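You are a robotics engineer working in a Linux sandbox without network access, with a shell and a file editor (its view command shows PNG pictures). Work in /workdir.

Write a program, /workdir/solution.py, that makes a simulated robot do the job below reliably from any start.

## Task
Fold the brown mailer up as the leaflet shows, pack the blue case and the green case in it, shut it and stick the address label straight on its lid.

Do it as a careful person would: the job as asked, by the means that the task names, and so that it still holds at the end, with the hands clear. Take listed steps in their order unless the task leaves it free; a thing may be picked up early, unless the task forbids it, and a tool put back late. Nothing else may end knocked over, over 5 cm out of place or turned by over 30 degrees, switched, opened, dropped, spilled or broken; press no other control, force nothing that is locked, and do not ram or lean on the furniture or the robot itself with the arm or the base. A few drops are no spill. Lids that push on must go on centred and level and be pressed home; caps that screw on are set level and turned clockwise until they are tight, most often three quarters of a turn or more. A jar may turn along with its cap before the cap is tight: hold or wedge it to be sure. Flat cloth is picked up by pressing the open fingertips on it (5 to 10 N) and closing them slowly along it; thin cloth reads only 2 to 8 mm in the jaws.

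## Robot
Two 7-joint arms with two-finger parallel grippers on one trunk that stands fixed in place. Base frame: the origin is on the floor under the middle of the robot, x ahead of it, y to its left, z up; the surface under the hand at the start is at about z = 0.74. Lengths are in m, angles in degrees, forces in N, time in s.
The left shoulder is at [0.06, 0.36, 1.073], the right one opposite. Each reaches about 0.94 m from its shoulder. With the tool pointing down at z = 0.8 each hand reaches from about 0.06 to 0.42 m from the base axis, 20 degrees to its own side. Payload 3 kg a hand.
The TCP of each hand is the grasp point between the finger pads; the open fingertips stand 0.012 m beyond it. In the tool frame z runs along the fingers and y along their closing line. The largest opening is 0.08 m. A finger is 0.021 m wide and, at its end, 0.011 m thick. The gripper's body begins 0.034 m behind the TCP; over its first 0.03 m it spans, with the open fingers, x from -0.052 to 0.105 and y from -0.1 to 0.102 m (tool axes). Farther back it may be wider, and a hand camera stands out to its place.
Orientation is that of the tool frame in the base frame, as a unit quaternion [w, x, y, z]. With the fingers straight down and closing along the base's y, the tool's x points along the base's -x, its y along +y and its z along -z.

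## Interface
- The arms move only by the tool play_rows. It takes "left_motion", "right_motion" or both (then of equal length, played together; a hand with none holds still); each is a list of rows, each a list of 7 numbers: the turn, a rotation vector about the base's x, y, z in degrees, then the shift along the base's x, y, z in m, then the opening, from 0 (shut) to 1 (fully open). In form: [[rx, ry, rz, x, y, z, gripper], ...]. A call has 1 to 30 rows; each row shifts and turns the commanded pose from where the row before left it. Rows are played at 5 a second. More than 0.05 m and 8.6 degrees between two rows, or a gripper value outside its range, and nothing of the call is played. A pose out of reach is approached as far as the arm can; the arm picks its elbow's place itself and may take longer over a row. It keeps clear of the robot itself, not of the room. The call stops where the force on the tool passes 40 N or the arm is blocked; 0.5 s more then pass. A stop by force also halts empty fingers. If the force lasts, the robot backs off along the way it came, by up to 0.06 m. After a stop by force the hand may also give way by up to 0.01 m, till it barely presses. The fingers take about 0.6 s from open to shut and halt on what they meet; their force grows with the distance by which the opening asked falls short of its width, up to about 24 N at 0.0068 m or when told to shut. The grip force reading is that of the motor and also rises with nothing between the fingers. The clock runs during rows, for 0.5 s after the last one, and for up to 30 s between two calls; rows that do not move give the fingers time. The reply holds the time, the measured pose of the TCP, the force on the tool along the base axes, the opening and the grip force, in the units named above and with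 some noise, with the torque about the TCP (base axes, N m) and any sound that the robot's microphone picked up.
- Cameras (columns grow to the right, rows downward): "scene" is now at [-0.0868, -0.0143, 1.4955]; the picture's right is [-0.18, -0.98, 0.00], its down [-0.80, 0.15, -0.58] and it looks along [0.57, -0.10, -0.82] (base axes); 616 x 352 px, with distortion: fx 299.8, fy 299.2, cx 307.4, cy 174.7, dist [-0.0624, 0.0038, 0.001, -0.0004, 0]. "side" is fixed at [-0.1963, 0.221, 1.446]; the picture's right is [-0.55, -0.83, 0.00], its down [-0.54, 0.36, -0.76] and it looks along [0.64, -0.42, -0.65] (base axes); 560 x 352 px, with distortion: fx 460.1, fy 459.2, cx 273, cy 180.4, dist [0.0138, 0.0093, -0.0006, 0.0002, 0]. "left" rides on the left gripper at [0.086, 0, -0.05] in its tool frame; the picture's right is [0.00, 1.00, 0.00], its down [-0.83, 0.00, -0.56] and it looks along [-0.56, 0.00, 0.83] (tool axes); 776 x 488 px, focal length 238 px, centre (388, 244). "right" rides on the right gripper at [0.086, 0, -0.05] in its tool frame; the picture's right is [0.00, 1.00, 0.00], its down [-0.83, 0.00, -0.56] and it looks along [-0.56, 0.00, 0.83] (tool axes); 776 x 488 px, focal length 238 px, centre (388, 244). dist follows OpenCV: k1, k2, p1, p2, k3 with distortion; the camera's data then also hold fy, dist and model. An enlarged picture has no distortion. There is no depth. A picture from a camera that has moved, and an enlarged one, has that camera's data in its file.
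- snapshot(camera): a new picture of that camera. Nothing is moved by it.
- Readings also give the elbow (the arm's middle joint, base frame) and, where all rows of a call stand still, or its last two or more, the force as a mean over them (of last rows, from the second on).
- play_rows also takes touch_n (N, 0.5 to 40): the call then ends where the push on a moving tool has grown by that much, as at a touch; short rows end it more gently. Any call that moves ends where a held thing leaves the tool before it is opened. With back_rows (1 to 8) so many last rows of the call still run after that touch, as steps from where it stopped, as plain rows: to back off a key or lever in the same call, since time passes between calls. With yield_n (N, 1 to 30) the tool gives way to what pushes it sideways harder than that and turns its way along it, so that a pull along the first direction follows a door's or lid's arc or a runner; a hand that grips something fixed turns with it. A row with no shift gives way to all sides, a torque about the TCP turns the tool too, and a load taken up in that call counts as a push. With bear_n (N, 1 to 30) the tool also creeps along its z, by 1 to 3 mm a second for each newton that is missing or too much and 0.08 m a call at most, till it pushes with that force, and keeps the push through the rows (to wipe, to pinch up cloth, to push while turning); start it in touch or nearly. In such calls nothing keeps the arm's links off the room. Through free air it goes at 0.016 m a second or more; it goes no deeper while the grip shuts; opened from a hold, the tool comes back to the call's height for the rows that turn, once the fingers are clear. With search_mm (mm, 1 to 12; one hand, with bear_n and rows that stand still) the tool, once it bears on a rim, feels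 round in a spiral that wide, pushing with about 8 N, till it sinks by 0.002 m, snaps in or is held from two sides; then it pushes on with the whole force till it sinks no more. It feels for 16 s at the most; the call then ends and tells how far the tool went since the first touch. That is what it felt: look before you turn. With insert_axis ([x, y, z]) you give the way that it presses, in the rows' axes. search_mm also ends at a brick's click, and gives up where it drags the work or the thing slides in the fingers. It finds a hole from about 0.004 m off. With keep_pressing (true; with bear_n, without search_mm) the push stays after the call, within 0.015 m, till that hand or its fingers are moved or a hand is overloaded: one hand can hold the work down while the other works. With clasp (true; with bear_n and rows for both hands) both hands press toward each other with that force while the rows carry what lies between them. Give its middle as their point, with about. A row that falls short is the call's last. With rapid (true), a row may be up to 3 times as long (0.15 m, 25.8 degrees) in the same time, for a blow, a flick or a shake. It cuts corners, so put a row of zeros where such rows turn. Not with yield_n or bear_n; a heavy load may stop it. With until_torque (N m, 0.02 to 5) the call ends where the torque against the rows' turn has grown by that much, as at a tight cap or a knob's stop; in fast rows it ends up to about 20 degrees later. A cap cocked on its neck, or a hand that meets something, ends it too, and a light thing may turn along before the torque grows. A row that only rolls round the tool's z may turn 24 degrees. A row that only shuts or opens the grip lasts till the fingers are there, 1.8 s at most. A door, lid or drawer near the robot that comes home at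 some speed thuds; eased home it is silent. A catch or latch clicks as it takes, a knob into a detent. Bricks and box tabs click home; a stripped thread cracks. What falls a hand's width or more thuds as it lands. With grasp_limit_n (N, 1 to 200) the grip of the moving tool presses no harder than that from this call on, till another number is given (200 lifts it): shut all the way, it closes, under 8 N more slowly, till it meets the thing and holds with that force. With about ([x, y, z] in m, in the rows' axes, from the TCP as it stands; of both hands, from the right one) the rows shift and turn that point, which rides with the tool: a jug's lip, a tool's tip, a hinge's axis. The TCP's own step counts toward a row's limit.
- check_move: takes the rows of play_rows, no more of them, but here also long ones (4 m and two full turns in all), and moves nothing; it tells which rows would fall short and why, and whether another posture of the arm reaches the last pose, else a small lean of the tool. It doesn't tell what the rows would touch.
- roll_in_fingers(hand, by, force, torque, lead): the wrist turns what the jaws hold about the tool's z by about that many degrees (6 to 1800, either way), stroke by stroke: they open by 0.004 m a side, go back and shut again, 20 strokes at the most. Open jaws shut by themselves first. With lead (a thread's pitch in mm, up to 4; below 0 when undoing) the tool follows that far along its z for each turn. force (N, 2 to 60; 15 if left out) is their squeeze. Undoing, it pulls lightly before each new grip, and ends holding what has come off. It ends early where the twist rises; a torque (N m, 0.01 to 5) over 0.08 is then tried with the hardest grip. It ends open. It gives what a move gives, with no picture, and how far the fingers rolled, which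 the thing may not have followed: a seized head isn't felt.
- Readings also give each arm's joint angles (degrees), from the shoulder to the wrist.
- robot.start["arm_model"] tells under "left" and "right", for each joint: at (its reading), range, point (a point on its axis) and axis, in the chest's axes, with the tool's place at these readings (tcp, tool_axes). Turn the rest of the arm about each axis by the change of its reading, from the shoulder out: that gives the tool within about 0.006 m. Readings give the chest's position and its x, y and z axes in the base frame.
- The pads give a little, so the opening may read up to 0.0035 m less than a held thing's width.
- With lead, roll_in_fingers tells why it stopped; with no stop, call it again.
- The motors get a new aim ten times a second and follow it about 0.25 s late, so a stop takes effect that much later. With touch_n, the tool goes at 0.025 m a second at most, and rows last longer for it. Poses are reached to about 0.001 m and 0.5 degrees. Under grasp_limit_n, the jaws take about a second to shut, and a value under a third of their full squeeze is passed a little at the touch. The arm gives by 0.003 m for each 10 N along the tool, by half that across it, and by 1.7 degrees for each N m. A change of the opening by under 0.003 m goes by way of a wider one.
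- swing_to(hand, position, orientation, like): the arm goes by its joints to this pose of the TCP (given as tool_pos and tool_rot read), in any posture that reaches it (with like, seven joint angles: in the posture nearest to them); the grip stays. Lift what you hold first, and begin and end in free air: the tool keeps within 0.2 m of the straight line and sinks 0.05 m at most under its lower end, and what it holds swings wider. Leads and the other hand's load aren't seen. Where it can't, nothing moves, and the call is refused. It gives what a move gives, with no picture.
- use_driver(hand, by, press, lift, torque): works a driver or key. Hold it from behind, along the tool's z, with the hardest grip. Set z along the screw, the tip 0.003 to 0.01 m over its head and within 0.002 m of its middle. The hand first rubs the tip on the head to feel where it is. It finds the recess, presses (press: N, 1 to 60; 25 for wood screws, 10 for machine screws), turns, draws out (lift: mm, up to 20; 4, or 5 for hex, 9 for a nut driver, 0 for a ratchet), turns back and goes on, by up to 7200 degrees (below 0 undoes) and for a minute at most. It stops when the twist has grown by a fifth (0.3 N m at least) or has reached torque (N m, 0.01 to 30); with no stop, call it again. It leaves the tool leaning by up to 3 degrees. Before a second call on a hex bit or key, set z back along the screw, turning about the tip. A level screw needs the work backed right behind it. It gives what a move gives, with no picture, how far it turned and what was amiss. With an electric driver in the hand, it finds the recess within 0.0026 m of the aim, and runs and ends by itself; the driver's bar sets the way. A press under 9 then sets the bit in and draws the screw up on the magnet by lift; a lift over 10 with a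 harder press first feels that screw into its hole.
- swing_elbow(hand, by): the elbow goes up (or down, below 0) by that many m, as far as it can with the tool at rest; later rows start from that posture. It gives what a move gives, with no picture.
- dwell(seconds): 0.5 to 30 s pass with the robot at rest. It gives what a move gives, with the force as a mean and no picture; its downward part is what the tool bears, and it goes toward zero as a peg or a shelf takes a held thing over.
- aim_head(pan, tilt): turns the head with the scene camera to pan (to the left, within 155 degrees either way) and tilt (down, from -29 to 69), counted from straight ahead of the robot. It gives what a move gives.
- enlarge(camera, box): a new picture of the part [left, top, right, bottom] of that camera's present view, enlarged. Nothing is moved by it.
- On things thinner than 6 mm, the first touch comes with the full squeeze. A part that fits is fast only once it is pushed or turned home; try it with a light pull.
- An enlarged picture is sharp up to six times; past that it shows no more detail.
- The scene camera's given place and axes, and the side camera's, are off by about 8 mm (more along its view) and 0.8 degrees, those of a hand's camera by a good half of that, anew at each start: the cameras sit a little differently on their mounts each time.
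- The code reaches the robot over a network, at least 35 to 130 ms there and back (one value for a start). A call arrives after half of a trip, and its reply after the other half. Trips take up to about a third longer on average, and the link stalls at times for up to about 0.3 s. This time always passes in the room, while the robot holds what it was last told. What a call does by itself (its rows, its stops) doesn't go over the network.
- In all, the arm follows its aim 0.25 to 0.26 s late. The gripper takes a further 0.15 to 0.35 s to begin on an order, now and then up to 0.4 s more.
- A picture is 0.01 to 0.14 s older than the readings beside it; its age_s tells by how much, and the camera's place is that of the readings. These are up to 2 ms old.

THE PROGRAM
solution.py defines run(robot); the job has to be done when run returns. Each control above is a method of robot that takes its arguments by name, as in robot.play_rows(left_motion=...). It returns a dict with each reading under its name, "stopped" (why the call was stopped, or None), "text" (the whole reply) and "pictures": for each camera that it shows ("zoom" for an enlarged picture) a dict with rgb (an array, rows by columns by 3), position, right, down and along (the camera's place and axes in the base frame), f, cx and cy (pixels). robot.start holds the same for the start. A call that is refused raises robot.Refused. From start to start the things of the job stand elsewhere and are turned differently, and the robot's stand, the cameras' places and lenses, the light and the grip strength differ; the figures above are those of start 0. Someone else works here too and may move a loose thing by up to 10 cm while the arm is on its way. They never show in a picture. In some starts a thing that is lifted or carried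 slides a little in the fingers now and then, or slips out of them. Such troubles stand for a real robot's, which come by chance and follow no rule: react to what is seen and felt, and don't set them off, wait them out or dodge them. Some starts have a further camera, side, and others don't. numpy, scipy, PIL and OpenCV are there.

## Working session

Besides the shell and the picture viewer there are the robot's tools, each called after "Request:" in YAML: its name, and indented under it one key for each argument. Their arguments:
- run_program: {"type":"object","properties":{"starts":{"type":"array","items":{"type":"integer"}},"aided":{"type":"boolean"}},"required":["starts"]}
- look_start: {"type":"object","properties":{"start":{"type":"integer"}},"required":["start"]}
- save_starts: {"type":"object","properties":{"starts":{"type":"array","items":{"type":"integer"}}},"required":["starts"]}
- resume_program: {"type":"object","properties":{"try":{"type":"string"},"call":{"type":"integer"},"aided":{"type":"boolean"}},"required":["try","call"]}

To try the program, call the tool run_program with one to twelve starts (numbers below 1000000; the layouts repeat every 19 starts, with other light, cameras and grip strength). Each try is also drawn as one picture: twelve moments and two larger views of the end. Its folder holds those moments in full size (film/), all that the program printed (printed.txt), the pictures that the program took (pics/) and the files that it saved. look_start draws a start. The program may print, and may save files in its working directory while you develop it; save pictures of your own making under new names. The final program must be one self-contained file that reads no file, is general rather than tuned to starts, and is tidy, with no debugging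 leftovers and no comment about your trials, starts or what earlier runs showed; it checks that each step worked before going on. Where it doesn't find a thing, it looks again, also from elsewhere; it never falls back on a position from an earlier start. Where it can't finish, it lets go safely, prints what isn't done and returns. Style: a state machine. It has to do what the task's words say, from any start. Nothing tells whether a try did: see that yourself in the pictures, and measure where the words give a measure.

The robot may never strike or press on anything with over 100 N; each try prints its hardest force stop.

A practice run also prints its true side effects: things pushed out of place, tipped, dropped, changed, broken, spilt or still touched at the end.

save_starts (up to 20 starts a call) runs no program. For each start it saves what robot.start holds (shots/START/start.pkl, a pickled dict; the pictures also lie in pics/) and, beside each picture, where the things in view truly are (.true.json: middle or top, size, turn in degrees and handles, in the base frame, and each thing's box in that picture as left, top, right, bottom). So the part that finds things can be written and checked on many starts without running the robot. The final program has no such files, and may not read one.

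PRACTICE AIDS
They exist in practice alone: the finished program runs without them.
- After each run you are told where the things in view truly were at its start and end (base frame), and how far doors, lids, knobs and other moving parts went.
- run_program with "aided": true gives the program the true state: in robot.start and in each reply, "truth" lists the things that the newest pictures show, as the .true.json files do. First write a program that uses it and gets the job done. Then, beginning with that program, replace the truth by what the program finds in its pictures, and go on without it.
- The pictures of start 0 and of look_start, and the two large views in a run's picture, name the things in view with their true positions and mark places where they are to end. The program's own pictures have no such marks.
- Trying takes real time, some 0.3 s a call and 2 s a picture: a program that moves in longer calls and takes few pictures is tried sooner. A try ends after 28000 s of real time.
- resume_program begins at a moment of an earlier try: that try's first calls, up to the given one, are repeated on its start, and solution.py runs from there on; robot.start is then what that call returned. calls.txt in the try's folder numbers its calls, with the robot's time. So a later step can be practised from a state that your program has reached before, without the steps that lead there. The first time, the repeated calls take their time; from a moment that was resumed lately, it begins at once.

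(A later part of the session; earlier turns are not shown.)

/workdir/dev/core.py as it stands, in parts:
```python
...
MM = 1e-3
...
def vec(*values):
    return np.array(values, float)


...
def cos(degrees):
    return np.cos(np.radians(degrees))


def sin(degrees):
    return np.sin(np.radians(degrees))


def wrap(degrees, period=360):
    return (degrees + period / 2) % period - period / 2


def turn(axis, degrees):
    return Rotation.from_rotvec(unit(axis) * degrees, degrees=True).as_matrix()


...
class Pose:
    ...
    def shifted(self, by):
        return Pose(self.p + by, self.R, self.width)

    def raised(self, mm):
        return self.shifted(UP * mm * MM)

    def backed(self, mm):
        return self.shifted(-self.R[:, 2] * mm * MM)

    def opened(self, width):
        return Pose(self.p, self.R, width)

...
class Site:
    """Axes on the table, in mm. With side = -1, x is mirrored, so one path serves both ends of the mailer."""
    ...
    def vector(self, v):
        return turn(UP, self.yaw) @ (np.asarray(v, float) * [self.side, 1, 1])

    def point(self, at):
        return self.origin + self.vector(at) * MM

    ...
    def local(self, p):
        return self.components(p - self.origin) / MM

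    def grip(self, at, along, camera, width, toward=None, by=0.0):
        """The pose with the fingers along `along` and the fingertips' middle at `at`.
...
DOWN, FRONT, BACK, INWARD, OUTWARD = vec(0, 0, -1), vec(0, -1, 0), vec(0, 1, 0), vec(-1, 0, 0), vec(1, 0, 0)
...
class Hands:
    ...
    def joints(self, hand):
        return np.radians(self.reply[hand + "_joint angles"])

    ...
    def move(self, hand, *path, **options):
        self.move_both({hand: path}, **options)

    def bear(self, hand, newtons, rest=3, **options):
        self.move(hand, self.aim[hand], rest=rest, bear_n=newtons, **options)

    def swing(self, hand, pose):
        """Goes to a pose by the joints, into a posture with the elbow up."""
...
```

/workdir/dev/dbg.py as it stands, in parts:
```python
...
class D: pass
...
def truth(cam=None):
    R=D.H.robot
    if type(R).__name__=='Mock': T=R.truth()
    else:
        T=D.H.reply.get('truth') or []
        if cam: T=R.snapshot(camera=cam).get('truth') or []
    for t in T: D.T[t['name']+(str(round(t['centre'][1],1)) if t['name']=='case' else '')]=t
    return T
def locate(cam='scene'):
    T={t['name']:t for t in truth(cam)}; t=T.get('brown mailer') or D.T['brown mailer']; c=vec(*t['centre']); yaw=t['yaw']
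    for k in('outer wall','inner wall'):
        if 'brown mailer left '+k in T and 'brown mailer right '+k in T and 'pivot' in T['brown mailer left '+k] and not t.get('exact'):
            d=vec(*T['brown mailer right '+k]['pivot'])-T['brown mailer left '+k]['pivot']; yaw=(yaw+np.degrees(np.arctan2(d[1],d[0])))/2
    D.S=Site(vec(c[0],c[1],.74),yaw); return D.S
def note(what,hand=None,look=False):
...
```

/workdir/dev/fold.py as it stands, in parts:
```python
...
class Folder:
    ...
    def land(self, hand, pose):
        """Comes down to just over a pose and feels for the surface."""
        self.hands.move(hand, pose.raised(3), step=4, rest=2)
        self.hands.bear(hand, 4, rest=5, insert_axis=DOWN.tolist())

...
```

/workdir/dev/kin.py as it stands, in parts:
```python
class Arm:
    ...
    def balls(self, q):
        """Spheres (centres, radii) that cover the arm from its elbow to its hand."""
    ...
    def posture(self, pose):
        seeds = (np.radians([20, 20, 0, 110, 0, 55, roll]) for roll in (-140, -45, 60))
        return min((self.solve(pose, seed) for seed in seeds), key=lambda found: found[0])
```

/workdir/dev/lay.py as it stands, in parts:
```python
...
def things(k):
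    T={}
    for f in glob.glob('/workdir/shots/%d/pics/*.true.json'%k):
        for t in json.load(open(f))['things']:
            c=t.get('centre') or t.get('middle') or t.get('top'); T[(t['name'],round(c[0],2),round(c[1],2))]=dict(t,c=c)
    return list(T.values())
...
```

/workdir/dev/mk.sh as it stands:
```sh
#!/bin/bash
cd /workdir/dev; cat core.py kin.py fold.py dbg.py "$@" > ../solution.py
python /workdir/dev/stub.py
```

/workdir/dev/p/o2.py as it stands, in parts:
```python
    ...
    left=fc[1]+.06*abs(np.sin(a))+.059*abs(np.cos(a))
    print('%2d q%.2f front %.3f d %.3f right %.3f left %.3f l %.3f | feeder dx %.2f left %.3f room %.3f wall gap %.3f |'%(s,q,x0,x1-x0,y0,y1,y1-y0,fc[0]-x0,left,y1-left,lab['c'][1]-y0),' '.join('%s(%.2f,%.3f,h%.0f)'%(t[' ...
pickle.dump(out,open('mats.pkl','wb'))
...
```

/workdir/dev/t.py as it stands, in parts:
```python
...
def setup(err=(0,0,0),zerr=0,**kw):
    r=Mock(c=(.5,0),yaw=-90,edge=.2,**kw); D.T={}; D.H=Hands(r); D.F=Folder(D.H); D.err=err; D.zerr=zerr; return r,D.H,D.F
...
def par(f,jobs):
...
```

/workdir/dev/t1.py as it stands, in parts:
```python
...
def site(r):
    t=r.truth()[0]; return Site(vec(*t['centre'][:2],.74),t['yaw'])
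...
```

View /tmp/m.png

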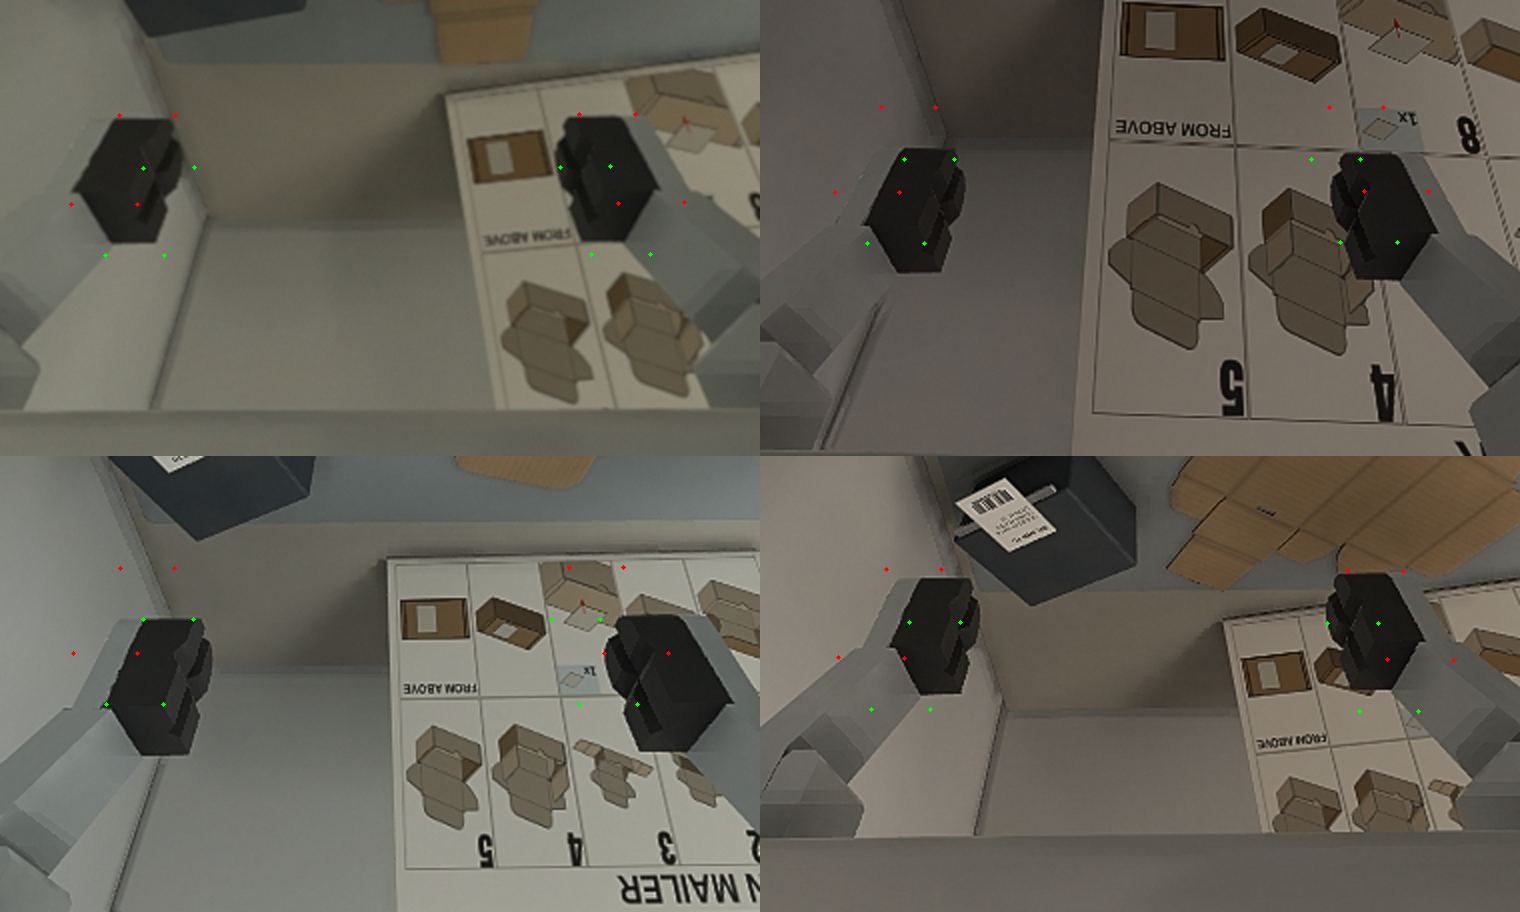

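```bash
cd /workdir; python - <<'E'
import cv2,numpy as np
ims=[]
for f,box in (('012',(370,270)),('031',(370,200)),('035',(370,215)),('038',(375,230))):
    im=cv2.imread('runs/056_start8/pics/%s_right.png'%f)[box[1]:box[1]+160,box[0]:box[0]+130]
    im=cv2.resize(im,None,fx=3,fy=3,interpolation=cv2.INTER_CUBIC); ims.append(im)
z=cv2.imread('runs/056_start8/pics/013_zoom.png'); z=cv2.resize(z[80:330,280:480],(390,480),interpolation=cv2.INTER_CUBIC)
cv2.imwrite('/tmp/m.png',np.hstack(ims))
E
```

```text
(no output)
```

View /tmp/m.png

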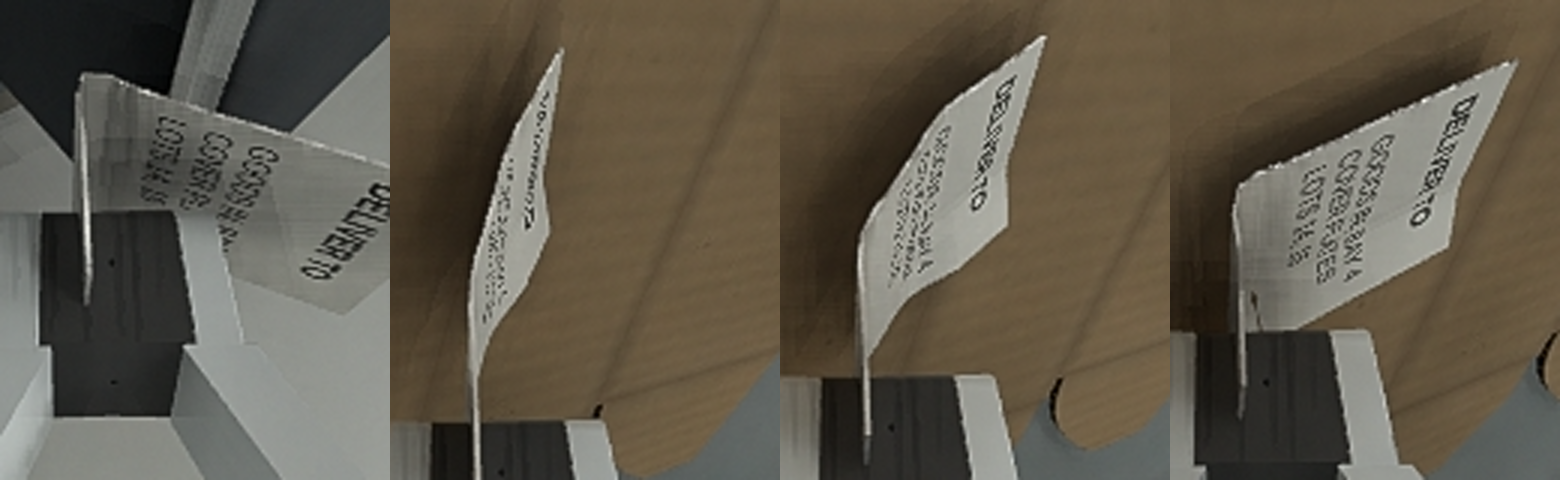

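```bash
cd /workdir/dev; cat p/k1.py; cat lay.py; python - <<'E'
import pickle,json,glob,numpy as np
M=pickle.load(open('p/mats.pkl','rb'))
for k in range(19):
    T={}
    for f in glob.glob(f'../shots/{k}/pics/*.true.json'):
        for t in json.load(open(f))['things']: T.setdefault(t['name'],t)
    l=T['address label']; print(k,np.round(M[k],3),l['centre'],l['yaw'],'gap',round(l['centre'][1]-M[k][1],3),[n for n in T if not n.startswith('brown')])
E
```

```text
exec(open('/workdir/dev/t.py').read())
from lay import things
import pickle; M=pickle.load(open('/workdir/dev/p/mats.pkl','rb'))
r,H,F=setup(); arm=H.arms['right']
def lab_pose(S,pitch,swing,cam):
    n=vec(0,sin(pitch),cos(pitch)); z=turn(n,swing)@vec(0,cos(pitch),-sin(pitch))
    c=np.cross(n,z); c*=cam*np.sign(c[0])
    return S.grip((0,-21,75),z,c,30)
for k in range(19):
    t=[t for t in things(k) if t['name']=='address label'][0]; S=Site(vec(*t['c'][:2],.74),t['yaw']); s='%2d (%.2f %.2f %4.0f)'%(k,*t['c'][:2],t['yaw']); arm.wall=M[k][1]-.015
    for pitch,swing,cam in((45,0,-1),(55,0,-1),(55,-15,-1),(45,-15,-1),(45,15,-1)):
        p=lab_pose(S,pitch,swing,cam); c,q=arm.posture(p); b,rad=arm.balls(q)
        s+=' | %4.1f y%4.0f q4 %3.0f q6 %3.0f q7 %4.0f'%(c,((b[:,1]-rad).min()-arm.wall)*1000,*np.degrees(q[[3,5,6]]))
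    print(s)
import json,glob,numpy as np
EDGE=[.25,.40,.33,.33,.20,.28,.50,.36,.39,.24,.40,.42,.41,.46,.27,.29,.40,.42,.39]
def things(k):
    T={}
    for f in glob.glob('/workdir/shots/%d/pics/*.true.json'%k):
        for t in json.load(open(f))['things']:
            c=t.get('centre') or t.get('middle') or t.get('top'); T[(t['name'],round(c[0],2),round(c[1],2))]=dict(t,c=c)
    return list(T.values())
if __name__=='__main__':
  for k in np.argsort(EDGE):
    T=things(k); g=lambda n:[t for t in T if t['name']==n]
    f=g('label feeder'); m=g('brown mailer'); s='%2d edge %.2f'%(k,EDGE[k])
    for n in('label feeder','address label','brown mailer','case'): s+=' %s '%n[:5]+' '.join('(%.2f %.2f %4.0f)'%(*t['c'][:2],t['yaw']) for t in g(n))
    s+=' pin '+' '.join('(%.2f %.2f)'%tuple(t['c'][:2]) for t in g('guide pin'))
    print(s)
0 [ 0.272 -0.554] [0.456, -0.49, 0.815] -77.0 gap 0.064 ['case', 'address label', 'label feeder']
1 [ 0.432 -0.514] [0.675, -0.398, 0.815] -103.0 gap 0.116 ['case', 'address label', 'label feeder', 'guide pin']
2 [ 0.356 -0.51 ] [0.571, -0.422, 0.815] -104.0 gap 0.088 ['case', 'address label', 'guide pin', 'small black plate', 'label feeder', 'ribbed rest', 'pin block']
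3 [ 0.348 -0.518] [0.498, -0.437, 0.815] -54.0 gap 0.081 ['case', 'address label', 'label feeder', 'small black plate', 'guide pin']
4 [ 0.22  -0.518] [0.513, -0.339, 0.815] -90.0 gap 0.179 ['case', 'address label', 'label feeder', 'leaflet']
5 [ 0.308 -0.566] [0.416, -0.479, 0.815] -68.0 gap 0.087 ['case', 'address label', 'label feeder']
6 [ 0.516 -0.514] [0.797, -0.39, 0.815] -119.0 gap 0.124 ['case', 'address label', 'guide pin', 'pin block']
7 [ 0.376 -0.57 ] [0.434, -0.477, 0.815] -69.0 gap 0.093 ['case', 'address label', 'guide pin', 'label feeder', 'pin block', 'small black plate']
8 [ 0.412 -0.586] [0.65, -0.473, 0.815] -63.0 gap 0.113 ['case', 'address label', 'guide pin', 'small black plate', 'pin block']
9 [ 0.264 -0.606] [0.549, -0.439, 0.815] -118.0 gap 0.167 ['case', 'address label', 'label feeder']
10 [ 0.42  -0.514] [0.64, -0.358, 0.815] -119.0 gap 0.156 ['case', 'address label', 'guide pin', 'pin block', 'small black plate']
11 [ 0.452 -0.51 ] [0.561, -0.444, 0.815] -69.0 gap 0.066 ['case', 'address label', 'guide pin', 'label feeder', 'pin block']
12 [ 0.412 -0.498] [0.625, -0.434, 0.815] -60.0 gap 0.064 ['case', 'address label', 'guide pin', 'small black plate', 'label feeder', 'leaflet']
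13 [ 0.48  -0.566] [0.661, -0.47, 0.815] -90.0 gap 0.096 ['case', 'address label', 'guide pin', 'label feeder', 'small black plate', 'pin block']
14 [ 0.264 -0.574] [0.551, -0.466, 0.815] -80.0 gap 0.108 ['case', 'address label', 'label feeder', 'leaflet']
15 [ 0.336 -0.602] [0.603, -0.527, 0.815] -79.0 gap 0.075 ['case', 'address label', 'label feeder']
16 [ 0.428 -0.522] [0.496, -0.402, 0.815] -59.0 gap 0.12 ['case', 'address label', 'label feeder', 'guide pin', 'small black plate']
17 [ 0.44  -0.522] [0.515, -0.418, 0.815] -84.0 gap 0.104 ['case', 'address label', 'guide pin', 'label feeder']
18 [ 0.404 -0.534] [0.629, -0.439, 0.815] -58.0 gap 0.095 ['case', 'address label', 'guide pin', 'label feeder', 'small black plate']
```

```bash
cd /workdir/dev; cat > p/k2.py <<'E'
exec(open('/workdir/dev/t.py').read())
from lay import things
import pickle; M=pickle.load(open('/workdir/dev/p/mats.pkl','rb'))
r,H,F=setup(); arm=H.arms['right']
def lab_pose(S,pitch,swing,y=-16,z=75):
    n=vec(0,sin(pitch),cos(pitch)); a=turn(n,swing)@vec(0,cos(pitch),-sin(pitch))
    c=np.cross(n,a)
    return S.grip((0,y,z),a,-c*np.sign(c[0]),30)
def f(k):
    t=[t for t in things(k) if t['name']=='address label'][0]; S=Site(vec(*t['c'][:2],.74),t['yaw']); s='%2d (%.2f %.2f %4.0f)'%(k,*t['c'][:2],t['yaw']); arm.wall=M[k][1]-.015
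    res=[]
    for pitch in(50,58,66):
      for swing in(0,-10,-20,-30):
        p=lab_pose(S,pitch,swing); c,q=arm.posture(p); b,rad=arm.balls(q); g=(b[:,1]-rad-arm.wall)*1000
        res.append((c+max(0,25-g.min())*.1+abs(swing)*.02+(pitch-50)*.02,pitch,swing,c,g[:35].min(),g[35:].min(),np.degrees(q).round()))
    res.sort(key=lambda x:x[0])
    print(s,*[' | p%d s%d c%.1f arm%.0f hand%.0f %s'%x[1:] for x in res[:2]])
par(f,[(k,) for k in range(19)])
E
python p/k2.py
```

```text
(0,)  0 (0.46 -0.49  -77)  | p66 s-20 c0.7 arm78 hand38 [ 65.  32. -64. 151. 141.  15. -48.]  | p58 s-20 c0.9 arm72 hand36 [ 77.  49. -72. 157. 144.  34. -35.]
(1,)  1 (0.68 -0.40 -103)  | p58 s0 c0.2 arm67 hand87 [  4.  31.   1. 132.  36. -17.  70.]  | p66 s0 c0.1 arm84 hand85 [ 13.  29. -12. 131.  22.  -3.  85.]
(2,)  2 (0.57 -0.42 -104)  | p66 s0 c0.1 arm38 hand58 [ -6.  20.   9. 148.  41. -14.  64.]  | p58 s0 c0.4 arm83 hand60 [ 44.  29. -40. 133. 141.   7. -23.]
(3,)  3 (0.50 -0.44  -54)  | p66 s-30 c0.7 arm78 hand26 [ 83.  55. -69. 152. 142.  32. -43.]  | p58 s-30 c1.0 arm64 hand24 [ 86.  63. -70. 156. 150.  44. -40.]
(4,)  4 (0.51 -0.34  -90)  | p50 s-20 c0.2 arm45 hand165 [ -16.   12.   22.  151. -126.   34. -137.]  | p58 s-20 c0.2 arm38 hand165 [ -19.   12.   23.  149. -114.   28. -153.]
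(5,)  5 (0.42 -0.48  -68)  | p66 s-20 c0.9 arm83 hand49 [ 71.  27. -73. 159. 143.  21. -63.]  | p66 s-10 c0.2 arm15 hand35 [-34.   7.  19. 153. 140.   6. -84.]
(6,)  6 (0.80 -0.39 -119)  | p50 s-20 c0.1 arm28 hand131 [  -9.   46.   17.   94.  -80.   49. -172.]  | p66 s0 c0.3 arm138 hand93 [ 37.  53. -39. 100.  42.  21.  97.]
(7,)  7 (0.43 -0.48  -69)  | p66 s-10 c0.2 arm26 hand43 [-23.   8.  10. 150. 140.   5. -82.]  | p66 s0 c0.2 arm18 hand19 [-38.   6.  25. 156.  99.  11. -42.]
(8,)  8 (0.65 -0.47  -63)  | p50 s-10 c0.2 arm39 hand41 [-26.  29.  16. 121. 125.  11. -70.]  | p58 s-10 c0.1 arm50 hand49 [-24.  30.  18. 120. 108.   2. -52.]
(9,)  9 (0.55 -0.44 -118)  | p50 s0 c0.2 arm76 hand151 [ -35.   17.   24.  142. -137.   23. -122.]  | p58 s0 c0.2 arm65 hand144 [ -38.   18.   24.  140. -123.   16. -139.]
(10,) 10 (0.64 -0.36 -119)  | p50 s-20 c0.1 arm38 hand163 [ -11.   28.   20.  126.  -87.   48. -153.]  | p50 s-10 c0.1 arm22 hand152 [ -15.   26.   20.  128.  -99.   37. -147.]
(11,) 11 (0.56 -0.44  -69)  | p66 s-20 c0.4 arm64 hand30 [ 40.  29. -38. 132. 140.   4. -57.]  | p58 s-20 c0.6 arm54 hand28 [ 59.  37. -57. 139. 142.  20. -48.]
(12,) 12 (0.62 -0.43  -60)  | p66 s-30 c0.7 arm76 hand21 [ 17.  31. -18. 143.  18. -27.  53.]  | p66 s-20 c0.3 arm42 hand9 [ 14.  29. -14. 120. 133.  -2. -66.]
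(13,) 13 (0.66 -0.47  -90)  | p50 s0 c0.2 arm49 hand53 [ -2.  29.  -5. 118. 140.  10. -54.]  | p58 s0 c0.1 arm59 hand53 [-13.  31.  10. 117. 115.  -2. -31.]
(14,) 14 (0.55 -0.47  -80)  | p58 s0 c0.2 arm48 hand51 [-25.  18.  16. 136. 125.   7. -54.]  | p66 s0 c0.1 arm52 hand57 [-30.  20.  25. 139.  91.  -1. -19.]
(15,) 15 (0.60 -0.53  -79)  | p58 s-10 c0.2 arm37 hand35 [-15.  26.   2. 123. 134.   3. -65.]  | p66 s-10 c0.1 arm56 hand37 [-31.  26.  18. 139.  34. -12.  31.]
(16,) 16 (0.50 -0.40  -59)  | p66 s0 c0.1 arm28 hand27 [-26.  12.  24. 150.  91.   8. -34.]  | p58 s-10 c0.2 arm34 hand48 [-13.  11.   8. 147. 141.  13. -82.]
(17,) 17 (0.52 -0.42  -84)  | p58 s0 c0.3 arm43 hand55 [  5.  14.  -8. 143. 142.  10. -59.]  | p66 s0 c0.2 arm44 hand56 [-10.  16.  11. 141. 124.  -0. -40.]
(18,) 18 (0.63 -0.44  -58)  | p50 s-20 c0.4 arm35 hand32 [ 17.  26. -24. 128. 145.  21. -77.]  | p58 s-20 c0.3 arm55 hand34 [ 13.  27. -17. 124. 141.  10. -75.]
```

```bash
cd /workdir/dev; cat > e32.py <<'E'
PIECE=22.0; PITCH=60
def lab(what,cam='right'):
    T=[t for t in truth(cam) if t['name']=='address label']; note(what,'right')
    for t in T: print('     label',D.B.local(vec(*t['centre'])),'yaw',wrap(t['yaw']-D.B.yaw),'tilt',t['tilt'],t['foot_top_z'],{k:v for k,v in t.items() if k not in('name','centre','size','yaw','tilt','foot_top_z')})
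def label_grip(site,y,z,pitch,swing,width,beyond):
    across,down=vec(0,sin(pitch),cos(pitch)),vec(0,cos(pitch),-sin(pitch))
    return site.grip(vec(0,y,z)-beyond*down,turn(across,swing)@down,INWARD,width,-across,width/2)
def main(H,F,S):
    t=D.T['address label']; L=Site(vec(*t['centre'][:2],.74),t['yaw']); arm=H.arms['right']; k=int(np.argmin([abs(t['centre'][0]-x) for x in(.65,.625,.416,.498)]))
    arm.wall=(-.60,-.513,-.58,-.533)[k]; D.B=L
    def edge(a,swing,w): return label_grip(L,-11-PIECE*cos(a),75+PIECE*sin(a),PITCH,swing,w,-15)
    def cost(sw):
        c,q=arm.posture(edge(0,sw,44)); b,rad=arm.balls(q); return c+max(0,25-((b[:,1]-rad).min()-arm.wall)/MM)*.1+abs(sw)*.02
    sw=min((0,-10,-20,-30),key=cost); print('swing',sw,cost(sw))
    p=edge(0,sw,44).opened(60); above=p.raised(55).shifted(vec(0,.06,0))
    c,q=arm.posture(above); print('path gap',[round(((lambda b:(b[0][:,1]-b[1]).min())(arm.balls(x))-arm.wall)/MM) for x in np.linspace(H.joints('right'),q,8)])
    H.move('right',H.aim['right'].opened(60)); H.swing('right',above); note('travel','right')
    H.move('right',p.raised(55),p.backed(30).raised(5)); note('travel','right'); lab('hover')
    H.move('right',p,step=8,rest=1); lab('at')
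    H.move('right',edge(0,sw,44),rest=1)
    for a,w in((20,30),(40,16),(60,0)): H.move('right',edge(a,sw,w),rest=1,patience=0); lab('lift')
    H.move('right',H.aim['right'].shifted(L.vector((0,4,22))*MM),H.aim['right'].shifted(L.vector((0,10,60))*MM),step=5,patience=0); lab('peeled')
    B=D.B=Site(S.point((0,30,0)),-90); top=3
    def hinge(h,pitch,w=0): return label_grip(B,-11,top+h,pitch,sw,w,7)
    H.move('right',H.aim['right'].shifted(vec(0,.06,.02)),hinge(130,PITCH),patience=0,step=25); note('travel','right'); lab('over')
    H.move('right',hinge(48,PITCH),step=15,patience=0)
    H.move('right',hinge(25,PITCH),hinge(16,72),hinge(14,90),hinge(14,110),step=5,swing=5,patience=0); lab('laid')
    H.move('right',hinge(14,110,22),rest=2); lab('open')
    H.bear('right',3,rest=8,insert_axis=DOWN.tolist()); lab('touch')
    H.bear('right',(8,8,14,4)[k],rest=4,insert_axis=DOWN.tolist()); lab('press')
    back=-B.vector((0,sin(110),cos(110)))*MM
    if k==1:
        for z in(10,15,25): H.move('right',H.aim['right'].raised(z),step=3); lab('pull')
    else:
        for w in(30,38,48,60):
            a=H.aim['right']; H.move('right',a.shifted(back*(w-a.width)/2).opened(w),rest=2,bear_n=8,insert_axis=DOWN.tolist()); lab('spread')
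        H.move('right',H.aim['right'].raised(30),step=5); lab('up')
        for y in(0,-22,22):
            for x in(-11,11):
                q=B.grip((x,y,top),DOWN,INWARD,0); H.move('right',q.raised(12),step=20,rest=1); F.land('right',q); H.bear('right',10,insert_axis=DOWN.tolist()); H.move('right',q.raised(12))
            lab('pressed')
    H.move('right',H.aim['right'].raised(50)); lab('end'); print('blank',S.local(locate().origin))
E
./mk.sh e32.py
```

```text
stub ok 50 []
```

Request:
run_program:
  starts: [8,12,5,3]
  aided: true

```text
start 8: the program ran to its end; ended at 8 s after 6 calls; force stops 0; side effects: none; picture: runs/057_start8/film.png
truly, at the start (base frame, m): brown mailer middle [0.528, -0.121, 0.741], turned -104.0 degrees; case middle [0.734, 0.2, 0.748], turned 80.0 degrees; brown mailer inside top [0.532, -0.122, 0.743], turned -104.0 degrees; case middle [0.669, 0.064, 0.748], turned -111.0 degrees; address label middle [0.65, -0.473, 0.815], turned -63.0 degrees; brown mailer left inner wall middle [0.571, 0.051, 0.741], turned to -0.0 degrees (shut 90.0, open 0.0); guide pin middle [0.54, 0.315, 0.792], turned -90.0 degrees; brown mailer left wall top middle [0.563, 0.02, 0.741], turned to -0.0 degrees (shut 90.0, open 0.0); small black plate middle [0.655, 0.325, 0.76], turned -90.0 degrees; guide pin middle [0.49, 0.315, 0.792], turned -90.0 degrees; brown mailer left outer wall middle [0.555, -0.011, 0.741], turned to -0.0 degrees (shut 90.0, open 0.0); brown mailer left back ear middle [0.623, -0.042, 0.741], turned to 0.0 degrees (shut 90.0, open 0.0); pin block middle [0.515, 0.315, 0.752], turned -90.0 degrees; brown mailer right inner wall middle [0.486, -0.292, 0.741], turned to -0.0 degrees (shut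 90.0, open 0.0); brown mailer right wall top middle [0.494, -0.261, 0.741], turned to -0.0 degrees (shut 90.0, open 0.0); brown mailer right back ear middle [0.575, -0.235, 0.741], turned to 0.0 degrees (shut 90.0, open 0.0)
truly, at the end (base frame, m): brown mailer middle [0.528, -0.121, 0.741], turned -104.0 degrees; case middle [0.734, 0.2, 0.748], turned 80.0 degrees; brown mailer inside top [0.532, -0.122, 0.743], turned -104.0 degrees; case middle [0.669, 0.064, 0.748], turned -111.0 degrees; address label middle [0.65, -0.473, 0.815], turned -63.0 degrees; label feeder middle [0.694, -0.451, 0.777], turned -63.0 degrees; brown mailer right inner wall middle [0.486, -0.292, 0.741], turned to -0.0 degrees (shut 90.0, open 0.0); brown mailer right lid wing middle [0.649, -0.246, 0.741], turned to 0.0 degrees (shut 90.0, open 0.0); brown mailer right back ear middle [0.575, -0.235, 0.741], turned to 0.0 degrees (shut 90.0, open 0.0); brown mailer right wall top middle [0.494, -0.261, 0.741], turned to -0.0 degrees (shut 90.0, open 0.0); brown mailer left inner wall middle [0.571, 0.051, 0.741], turned to -0.0 degrees (shut 90.0, open 0.0); guide pin middle [0.54, 0.315, 0.792], turned -90.0 degrees; brown mailer right outer wall middle [0.501, -0.23, 0.741], turned to -0.0 degrees (shut 90.0, open 0.0); brown mailer left wall top middle [0.563, 0.02, 0.741], turned to -0.0 degrees (shut 90.0, open 0.0); small black plate middle [0.655, 0.325, 0.76], turned -90.0 degrees; guide pin middle [0.49, 0.315, 0.792], turned -90.0 degrees
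truly, parts that move: brown mailer left inner wall turns from 90 (shut) to 0 (open) degrees: -0 at the start, -0 to -0 on the way, -0 at the end; brown mailer left wall top turns from 90 (shut) to 0 (open) degrees: -0 at the start, -0 to -0 on the way, -0 at the end; brown mailer left outer wall turns from 90 (shut) to 0 (open) degrees: -0 at the start, -0 to -0 on the way, -0 at the end; brown mailer left back ear turns from 90 (shut) to 0 (open) degrees: 0 at the start, 0 to 0 on the way, 0 at the end; brown mailer right inner wall turns from 90 (shut) to 0 (open) degrees: -0 at the start, -0 to -0 on the way, -0 at the end; brown mailer right wall top turns from 90 (shut) to 0 (open) degrees: -0 at the start, -0 to -0 on the way, -0 at the end; brown mailer right back ear turns from 90 (shut) to 0 (open) degrees: 0 at the start, 0 to 0 on the way, 0 at the end; brown mailer right lid wing turns from 90 (shut) to 0 (open) degrees: 0 at the start, 0 to 0 on the way, 0 at the end
swing -10 0.3047319363469934
path gap [126, 128, 125, 118, 106, 90, 72, 51]
travel   t=5 r p[260.8 178.2 137.4] e[ 0.3  0.1 -0.8] F[-0.7  1.2 -0.5] T[ 0.7 -2.9  3. ] w60.0 q[-34  23  32 138  26  -9  31] elbow[ 24. -43. 134.] 
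TROUBLE the right hand was stopped: stopped in row 3 (right hand): the arm was blocked (forearm on something outside); the commanded pose is now the measured one ["right joints allow a turn about the tool's z of: [230.0, -330.0]", 'the right forearm leant on something, up to 29 N', 'stops so far: 1', 'stopped in row 3 (right hand): the arm was blocked (forearm on something outside); the commanded pose is now the measured one']
trouble  t=7 l p[-281.    37.8  264.5] e[0. 0. 0.] F[ 0.3 -0.3 -1.3] T[-1.2 -3.4  1. ] w79.9 
trouble  t=7 r p[314.1 174.  121. ] e[0. 0. 0.] F[-0.  -0.2  0.2] T[-2.4 -2.7  0. ] w60.0  |  @[0. 0. 1.] -0 0

start 12: the program ran to its end; ended at 42 s after 36 calls; force stops 0; side effects: none; picture: runs/057_start12/film.png
truly, at the start (base frame, m): brown mailer middle [0.627, -0.158, 0.742], turned -30.0 degrees; case middle [0.696, 0.238, 0.748], turned -43.0 degrees; brown mailer inside top [0.629, -0.155, 0.743], turned -30.0 degrees; case middle [0.522, 0.068, 0.748], turned -137.0 degrees; address label middle [0.625, -0.434, 0.815], turned -60.0 degrees; brown mailer left lid wing middle [0.622, 0.015, 0.742], turned to -0.0 degrees (shut 90.0, open 0.0); brown mailer tuck flap middle [0.737, 0.028, 0.742], turned to 0.0 degrees (shut 90.0, open 0.0); brown mailer lid middle [0.702, -0.031, 0.742], turned to -0.0 degrees (shut 90.0, open 0.0); guide pin middle [0.54, 0.365, 0.792], turned -90.0 degrees; brown mailer left back ear middle [0.578, -0.045, 0.742], turned to 0.0 degrees (shut 90.0, open 0.0); small black plate middle [0.655, 0.375, 0.76], turned -90.0 degrees; brown mailer left front ear middle [0.504, -0.171, 0.742], turned to -0.0 degrees (shut 90.0, open 0.0); brown mailer front wall middle [0.59,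 -0.222, 0.742], turned to -0.0 degrees (shut 90.0, open 0.0); guide pin middle [0.49, 0.365, 0.792], turned -90.0 degrees; label feeder middle [0.668, -0.409, 0.777], turned -60.0 degrees; leaflet middle [0.928, 0.002, 0.873], turned -78.0 degrees
truly, at the end (base frame, m): brown mailer middle [0.633, -0.158, 0.742], turned -30.0 degrees; case middle [0.696, 0.238, 0.748], turned -43.0 degrees; brown mailer inside top [0.635, -0.154, 0.743], turned -30.0 degrees; case middle [0.522, 0.068, 0.748], turned -137.0 degrees; address label middle [0.641, -0.132, 0.743], turned -91.0 degrees; brown mailer back wall middle [0.671, -0.093, 0.741], turned to 0.0 degrees (shut 90.0, open 0.0); brown mailer left back ear middle [0.584, -0.044, 0.742], turned to 0.0 degrees (shut 90.0, open 0.0); brown mailer front wall middle [0.595, -0.222, 0.742], turned to 0.0 degrees (shut 90.0, open 0.0); brown mailer right back ear middle [0.756, -0.145, 0.742], turned to 0.0 degrees (shut 90.0, open 0.0); brown mailer lid middle [0.708, -0.031, 0.742], turned to 0.0 degrees (shut 90.0, open 0.0); brown mailer left outer wall middle [0.536, -0.101, 0.742], turned to 0.0 degrees (shut 90.0, open 0.0); brown mailer right outer wall middle [0.73, -0.215, 0.742], turned to 0.0 degrees (shut 90.0, open 0.0); brown mailer left front ear middle [0.51, -0.17, 0.742], turned to 0.0 degrees (shut 90.0, open 0.0); brown mailer left lid wing middle [0.627, 0.016, 0.742], turned to 0.0 degrees (shut 90.0, open 0.0); brown mailer left wall top middle [0.508, -0.084, 0.742], turned to -0.0 degrees (shut 90.0, open 0.0); brown mailer right front ear middle [0.682, -0.271, 0.742], turned to 0.0 degrees (shut 90.0, open 0.0)
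truly, parts that move: brown mailer left lid wing turns from 90 (shut) to 0 (open) degrees: -0 at the start, -0 to -0 on the way, -0 at the end; brown mailer tuck flap turns from 90 (shut) to 0 (open) degrees: 0 at the start, 0 to 0 on the way, 0 at the end; brown mailer lid turns from 90 (shut) to 0 (open) degrees: -0 at the start, -0 to -0 on the way, -0 at the end; brown mailer left back ear turns from 90 (shut) to 0 (open) degrees: 0 at the start, 0 to 0 on the way, 0 at the end; brown mailer left front ear turns from 90 (shut) to 0 (open) degrees: -0 at the start, -0 to -0 on the way, -0 at the end; brown mailer front wall turns from 90 (shut) to 0 (open) degrees: -0 at the start, -0 to -0 on the way, 0 at the end; brown mailer right front ear turns from 90 (shut) to 0 (open) degrees: -0 at the start, -0 to -0 on the way, -0 at the end; brown mailer right outer wall turns from 90 (shut) to 0 (open) degrees: -0 at the start, -0 to -0 on the way, -0 at the end
    t=6 r p[ 111.8 -255.4  113.6] e[1.1 0.1 1.4] F[ 0.5  0.9 -0.2] T[-0.7 -2.7 -4. ] w60.3 
     label [ 0.  0. 75.] yaw 0.0 tilt 0 [0.815, 0.816] {}
at       t=8 r p[ 127.1 -248.8   82. ] e[ 0.4 -0.3 -0.8] F[-0.5 -0.1 -0.4] T[-0.6 -5.   0. ] w60.3 
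     label [ 0.  0. 75.] yaw 0.0 tilt 0 [0.815, 0.816] {}
lift     t=11 r p[ 123.4 -252.6   86.3] e[-0.9 -0.1 -0.5] F[-1.6 -1.4  0.7] T[-3.1 -0.6 -4. ] w30.4 
     label [ 0.5  0.9 79. ] yaw 0.0 tilt 0 [0.815, 0.822] {}
lift     t=12 r p[ 123.2 -254.2   90. ] e[0.  0.3 0.1] F[-1.  -0.5 -1.1] T[-0.9 -0.5  2. ] w16.1 
     label [ 0.1  2.2 83. ] yaw 0.0 tilt 0 [0.815, 0.83] {}
lift     t=14 r p[ 123.4 -256.3   90.3] e[ 0.7 -0.8 -0.5] F[ 1.   1.9 -0.1] T[ 8.2 -2.2  4. ] w0.3 
     label [-0.1  5.8 85. ] yaw 0.0 tilt 1 [0.815, 0.835] {}
peeled   t=17 r p[ 127.2 -245.6  150.4] e[-0.5  1.1 -0.4] F[-0.1  0.  -0.4] T[ 2.9 -3.  -3. ] w0.3 
     label [  0.3   4.5 125. ] yaw 0.0 tilt 61 [0.836, 0.894] {}
travel   t=21 r p[-18.7  22.4 150. ] e[ 0.8 -1.1  1.2] F[-0.2  0.3  0.1] T[1.2 1.9 1. ] w0.3 q[ 99  65 -71 122  52  30  98] elbow[  9.  -5. 118.] 
over     t=21 r p[-18.7  22.4 150. ] e[ 0.8 -1.1  1.2] F[-0.2  0.3  0.1] T[1.2 1.9 1. ] w0.3 
     label [ -0.  -5. 123.] yaw 0.0 tilt 61 [0.834, 0.892] {}
laid     t=27 r p[-6.5 31.7 33.6] e[-0.4  0.5 -0.6] F[-0.4  0.2 -0.3] T[ 0.6 -3.1 -1. ] w0.3 
     label [-0.  9. 20.] yaw 0.0 tilt 33 [0.743, 0.776] {}
open     t=28 r p[ 2.6 35.8 29.2] e[-0.2 -0.6 -1.2] F[-0.5 -0.4  0.4] T[0.4 1.4 2. ] w22.5 
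     label [-0.  9. 19.] yaw -1.0 tilt 31 [0.743, 0.776] {}
touch    t=31 r p[ 3.6 37.8 24.6] e[0.8 1.5 0.6] F[-2.1  0.8  2.1] T[ 1.7  1.  -1. ] w22.1 
     label [-1. 10. 16.] yaw -1.0 tilt 18 [0.743, 0.77] {}
press    t=33 r p[ 3.9 37.5 24.4] e[1.1 1.1 2.2] F[-0.6 -2.   7.3] T[ 5.7 -5.9 -6. ] w21.6 
     label [-1. 10. 16.] yaw -1.0 tilt 16 [0.743, 0.768] {}
pull     t=34 r p[ 2.9 35.7 29.9] e[ 0.1 -0.6 -2.3] F[ 0.3  0.7 -0.7] T[-0.9 -0.5  0. ] w22.3 
     label [-0. 14. 23.] yaw -1.0 tilt 52 [0.743, 0.783] {}
pull     t=36 r p[ 2.8 37.7 45. ] e[ 0.1  1.3 -2.2] F[ 0.1 -0.3 -0.6] T[-3.2  1.6  0. ] w22.3 
     label [-0. 12. 23.] yaw -1.0 tilt 50 [0.743, 0.782] {}
pull     t=40 r p[ 3.7 37.  70.6] e[ 0.9  0.7 -1.6] F[ 0.   0.4 -0.7] T[1.7 1.  0. ] w22.3 
     label [-0. -1.  3.] yaw -1.0 tilt 0 [0.743, 0.744] {}
end      t=42 r p[  3.2  36.2 121.2] e[ 0.5 -0.2 -1. ] F[-0.5 -0.2  0.5] T[0.7 2.7 4. ] w22.3 
     label [-0. -1.  3.] yaw -1.0 tilt 0 [0.743, 0.744] {}
blank [5.2 3.  0. ]

start 5: the program ran to its end; ended at 8 s after 6 calls; force stops 0; side effects: none; picture: runs/057_start5/film.png
truly, at the start (base frame, m): brown mailer middle [0.398, -0.176, 0.741], turned -92.0 degrees; case middle [0.599, 0.186, 0.748], turned -107.0 degrees; brown mailer inside top [0.402, -0.176, 0.743], turned -92.0 degrees; case middle [0.582, 0.045, 0.748], turned 56.0 degrees; address label middle [0.416, -0.479, 0.815], turned -68.0 degrees; label feeder middle [0.463, -0.461, 0.777], turned -68.0 degrees; brown mailer right inner wall middle [0.392, -0.352, 0.741], turned to -0.0 degrees (shut 90.0, open 0.0); brown mailer right wall top middle [0.393, -0.321, 0.741], turned to -0.0 degrees (shut 90.0, open 0.0); brown mailer right outer wall middle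 [0.395, -0.288, 0.741], turned to -0.0 degrees (shut 90.0, open 0.0); brown mailer right back ear middle [0.468, -0.278, 0.741], turned to 0.0 degrees (shut 90.0, open 0.0); brown mailer right front ear middle [0.322, -0.273, 0.741], turned to -0.0 degrees (shut 90.0, open 0.0); brown mailer left lid wing middle [0.548, -0.088, 0.741], turned to 0.0 degrees (shut 90.0, open 0.0); brown mailer right lid wing middle [0.542, -0.274, 0.741], turned to 0.0 degrees (shut 90.0, open 0.0); brown mailer left back ear middle [0.474, -0.079, 0.741], turned to 0.0 degrees (shut 90.0, open 0.0); brown mailer tuck flap middle [0.615, -0.183, 0.741], turned to -0.0 degrees (shut 90.0, open 0.0); brown mailer back wall middle [0.473, -0.178, 0.741], turned to -0.0 degrees (shut 90.0, open 0.0)
truly, at the end (base frame, m): brown mailer middle [0.398, -0.176, 0.741], turned -92.0 degrees; case middle [0.599, 0.186, 0.748], turned -107.0 degrees; brown mailer inside top [0.402, -0.176, 0.743], turned -92.0 degrees; case middle [0.582, 0.045, 0.748], turned 56.0 degrees; address label middle [0.416, -0.479, 0.815], turned -68.0 degrees; label feeder middle [0.463, -0.461, 0.777], turned -68.0 degrees; brown mailer right inner wall middle [0.392, -0.352, 0.741], turned to -0.0 degrees (shut 90.0, open 0.0); brown mailer right wall top middle [0.393, -0.321, 0.741], turned to -0.0 degrees (shut 90.0, open 0.0); brown mailer right outer wall middle [0.395, -0.288, 0.741], turned to -0.0 degrees (shut 90.0, open 0.0); brown mailer right back ear middle [0.468, -0.278, 0.741], turned to 0.0 degrees (shut 90.0, open 0.0); brown mailer right front ear middle [0.322, -0.273, 0.741], turned to -0.0 degrees (shut 90.0, open 0.0); brown mailer right lid wing middle [0.542, -0.274, 0.741], turned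 to 0.0 degrees (shut 90.0, open 0.0); brown mailer back wall middle [0.473, -0.178, 0.741], turned to -0.0 degrees (shut 90.0, open 0.0); brown mailer front wall middle [0.324, -0.173, 0.741], turned to -0.0 degrees (shut 90.0, open 0.0); brown mailer lid middle [0.546, -0.181, 0.741], turned to -0.0 degrees (shut 90.0, open 0.0); brown mailer left lid wing middle [0.548, -0.088, 0.741], turned to 0.0 degrees (shut 90.0, open 0.0)
truly, parts that move: brown mailer right inner wall turns from 90 (shut) to 0 (open) degrees: -0 at the start, -0 to -0 on the way, -0 at the end; brown mailer right wall top turns from 90 (shut) to 0 (open) degrees: -0 at the start, -0 to -0 on the way, -0 at the end; brown mailer right outer wall turns from 90 (shut) to 0 (open) degrees: -0 at the start, -0 to -0 on the way, -0 at the end; brown mailer right back ear turns from 90 (shut) to 0 (open) degrees: 0 at the start, 0 to 0 on the way, 0 at the end; brown mailer right front ear turns from 90 (shut) to 0 (open) degrees: -0 at the start, -0 to -0 on the way, -0 at the end; brown mailer left lid wing turns from 90 (shut) to 0 (open) degrees: 0 at the start, 0 to 0 on the way, 0 at the end; brown mailer right lid wing turns from 90 (shut) to 0 (open) degrees: 0 at the start, 0 to 0 on the way, 0 at the end; brown mailer left back ear turns from 90 (shut) to 0 (open) degrees: 0 at the start, 0 to 0 on the way, 0 at the end
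swing -20 1.4454951383905654
path gap [91, 77, 53, 50, 40, 34, 32, 24]
travel   t=6 r p[242.8  12.5 137. ] e[-0.6 -1.3 -0.8] F[ 0.3 -0.2 -0.5] T[ 0. -1. -1.] w59.8 q[  35  -12  -55  161 -153   11 -156] elbow[  8. -43. 139.] 
TROUBLE the right hand was stopped: stopped in row 3 (right hand): the arm was blocked (forearm on something outside); the commanded pose is now the measured one ["right joints allow a turn about the tool's z of: [80.0, -60.0]", 'the right forearm leant on something, up to 52 N', 'stops so far: 1', 'stopped in row 3 (right hand): the arm was blocked (forearm on something outside); the commanded pose is now the measured one']
trouble  t=8 l p[-214.6  233.7  287. ] e[0. 0. 0.] F[-0.5 -0.3  0. ] T[ 0.1 -2.   1. ] w79.7 
trouble  t=8 r p[251.3  14.9 137.2] e[0. 0. 0.] F[-0.3 -0.3 -0.5] T[ 2.1 -3.9  1. ] w59.8  |  @[0. 0. 1.] 0 0

start 3: the program ran to its end; ended at 8 s after 6 calls; force stops 0; side effects: none; picture: runs/057_start3/film.png
truly, at the start (base frame, m): brown mailer middle [0.594, -0.087, 0.742], turned 84.0 degrees; case middle [0.479, 0.205, 0.748], turned 64.0 degrees; brown mailer inside top [0.59, -0.087, 0.743], turned 84.0 degrees; case middle [0.621, 0.231, 0.748], turned -119.0 degrees; address label middle [0.498, -0.437, 0.815], turned -54.0 degrees; label feeder middle [0.538, -0.407, 0.777], turned -54.0 degrees; brown mailer left inner wall middle [0.576, -0.263, 0.742], turned to -0.0 degrees (shut 90.0, open 0.0); brown mailer left wall top middle [0.579, -0.232, 0.742], turned to -0.0 degrees (shut 90.0, open 0.0); brown mailer left outer wall middle [0.583, -0.199, 0.742], turned to -0.0 degrees (shut 90.0, open 0.0); brown mailer left back ear middle [0.511, -0.179, 0.742], turned to 0.0 degrees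 (shut 90.0, open 0.0); brown mailer left lid wing middle [0.438, -0.165, 0.742], turned to -0.0 degrees (shut 90.0, open 0.0); small black plate middle [0.555, 0.375, 0.76], turned -90.0 degrees; brown mailer right inner wall middle [0.612, 0.088, 0.742], turned to -0.0 degrees (shut 90.0, open 0.0); guide pin middle [0.44, 0.365, 0.792], turned -90.0 degrees; brown mailer left front ear middle [0.657, -0.194, 0.742], turned to -0.0 degrees (shut 90.0, open 0.0); brown mailer right wall top middle [0.609, 0.057, 0.742], turned to -0.0 degrees (shut 90.0, open 0.0)
truly, at the end (base frame, m): brown mailer middle [0.594, -0.087, 0.742], turned 84.0 degrees; case middle [0.479, 0.205, 0.748], turned 64.0 degrees; brown mailer inside top [0.59, -0.087, 0.743], turned 84.0 degrees; case middle [0.621, 0.231, 0.748], turned -119.0 degrees; address label middle [0.498, -0.437, 0.815], turned -54.0 degrees; label feeder middle [0.538, -0.407, 0.777], turned -54.0 degrees; brown mailer left inner wall middle [0.576, -0.263, 0.742], turned to -0.0 degrees (shut 90.0, open 0.0); brown mailer left wall top middle [0.579, -0.232, 0.742], turned to -0.0 degrees (shut 90.0, open 0.0); brown mailer left back ear middle [0.511, -0.179, 0.742], turned to 0.0 degrees (shut 90.0, open 0.0); brown mailer left outer wall middle [0.583, -0.199, 0.742], turned to -0.0 degrees (shut 90.0, open 0.0); brown mailer left lid wing middle [0.438, -0.165, 0.742], turned to -0.0 degrees (shut 90.0, open 0.0); brown mailer left front ear middle [0.657, -0.194, 0.742], turned to -0.0 degrees (shut 90.0, open 0.0); brown mailer right inner wall middle [0.612, 0.088, 0.742], turned to -0.0 degrees (shut 90.0, open 0.0); small black plate middle [0.555, 0.375, 0.76], turned -90.0 degrees; guide pin middle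 [0.44, 0.365, 0.792], turned -90.0 degrees; brown mailer right wall top middle [0.609, 0.057, 0.742], turned to -0.0 degrees (shut 90.0, open 0.0)
truly, parts that move: brown mailer left inner wall turns from 90 (shut) to 0 (open) degrees: -0 at the start, -0 to -0 on the way, -0 at the end; brown mailer left wall top turns from 90 (shut) to 0 (open) degrees: -0 at the start, -0 to -0 on the way, -0 at the end; brown mailer left outer wall turns from 90 (shut) to 0 (open) degrees: -0 at the start, -0 to -0 on the way, -0 at the end; brown mailer left back ear turns from 90 (shut) to 0 (open) degrees: 0 at the start, 0 to 0 on the way, 0 at the end; brown mailer left lid wing turns from 90 (shut) to 0 (open) degrees: -0 at the start, -0 to -0 on the way, -0 at the end; brown mailer right inner wall turns from 90 (shut) to 0 (open) degrees: -0 at the start, -0 to -0 on the way, -0 at the end; brown mailer left front ear turns from 90 (shut) to 0 (open) degrees: -0 at the start, -0 to -0 on the way, -0 at the end; brown mailer right wall top turns from 90 (shut) to 0 (open) degrees: -0 at the start, -0 to -0 on the way, -0 at the end
swing -30 1.4559666917542264
path gap [59, 66, 58, 63, 54, 41, 25, 9]
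travel   t=7 r p[-301.6   79.1  137.9] e[0.  0.8 0.9] F[-0.6  0.3 -0.5] T[ 3.2 -1.7  1. ] w59.9 q[ -75    4   68  151 -152   16 -156] elbow[ 15. -39. 138.] 
TROUBLE the right hand was stopped: stopped in row 2 (right hand): the arm was blocked (forearm on something outside); the commanded pose is now the measured one ["right joints allow a turn about the tool's z of: [360.0, -60.0]", 'the right forearm leant on something, up to 50 N', 'stops so far: 1', 'stopped in row 2 (right hand): the arm was blocked (forearm on something outside); the commanded pose is now the measured one']
trouble  t=8 l p[302.5  20.6 295.4] e[0. 0. 0.] F[0.6 0.7 0.3] T[0. 0. 0.] w80.0 
trouble  t=8 r p[-314.3   75.7  138. ] e[0. 0. 0.] F[ 0.2 -0.5  0.2] T[0.7 3.1 0. ] w59.9  |  @[0. 0. 2.] -0 0
```

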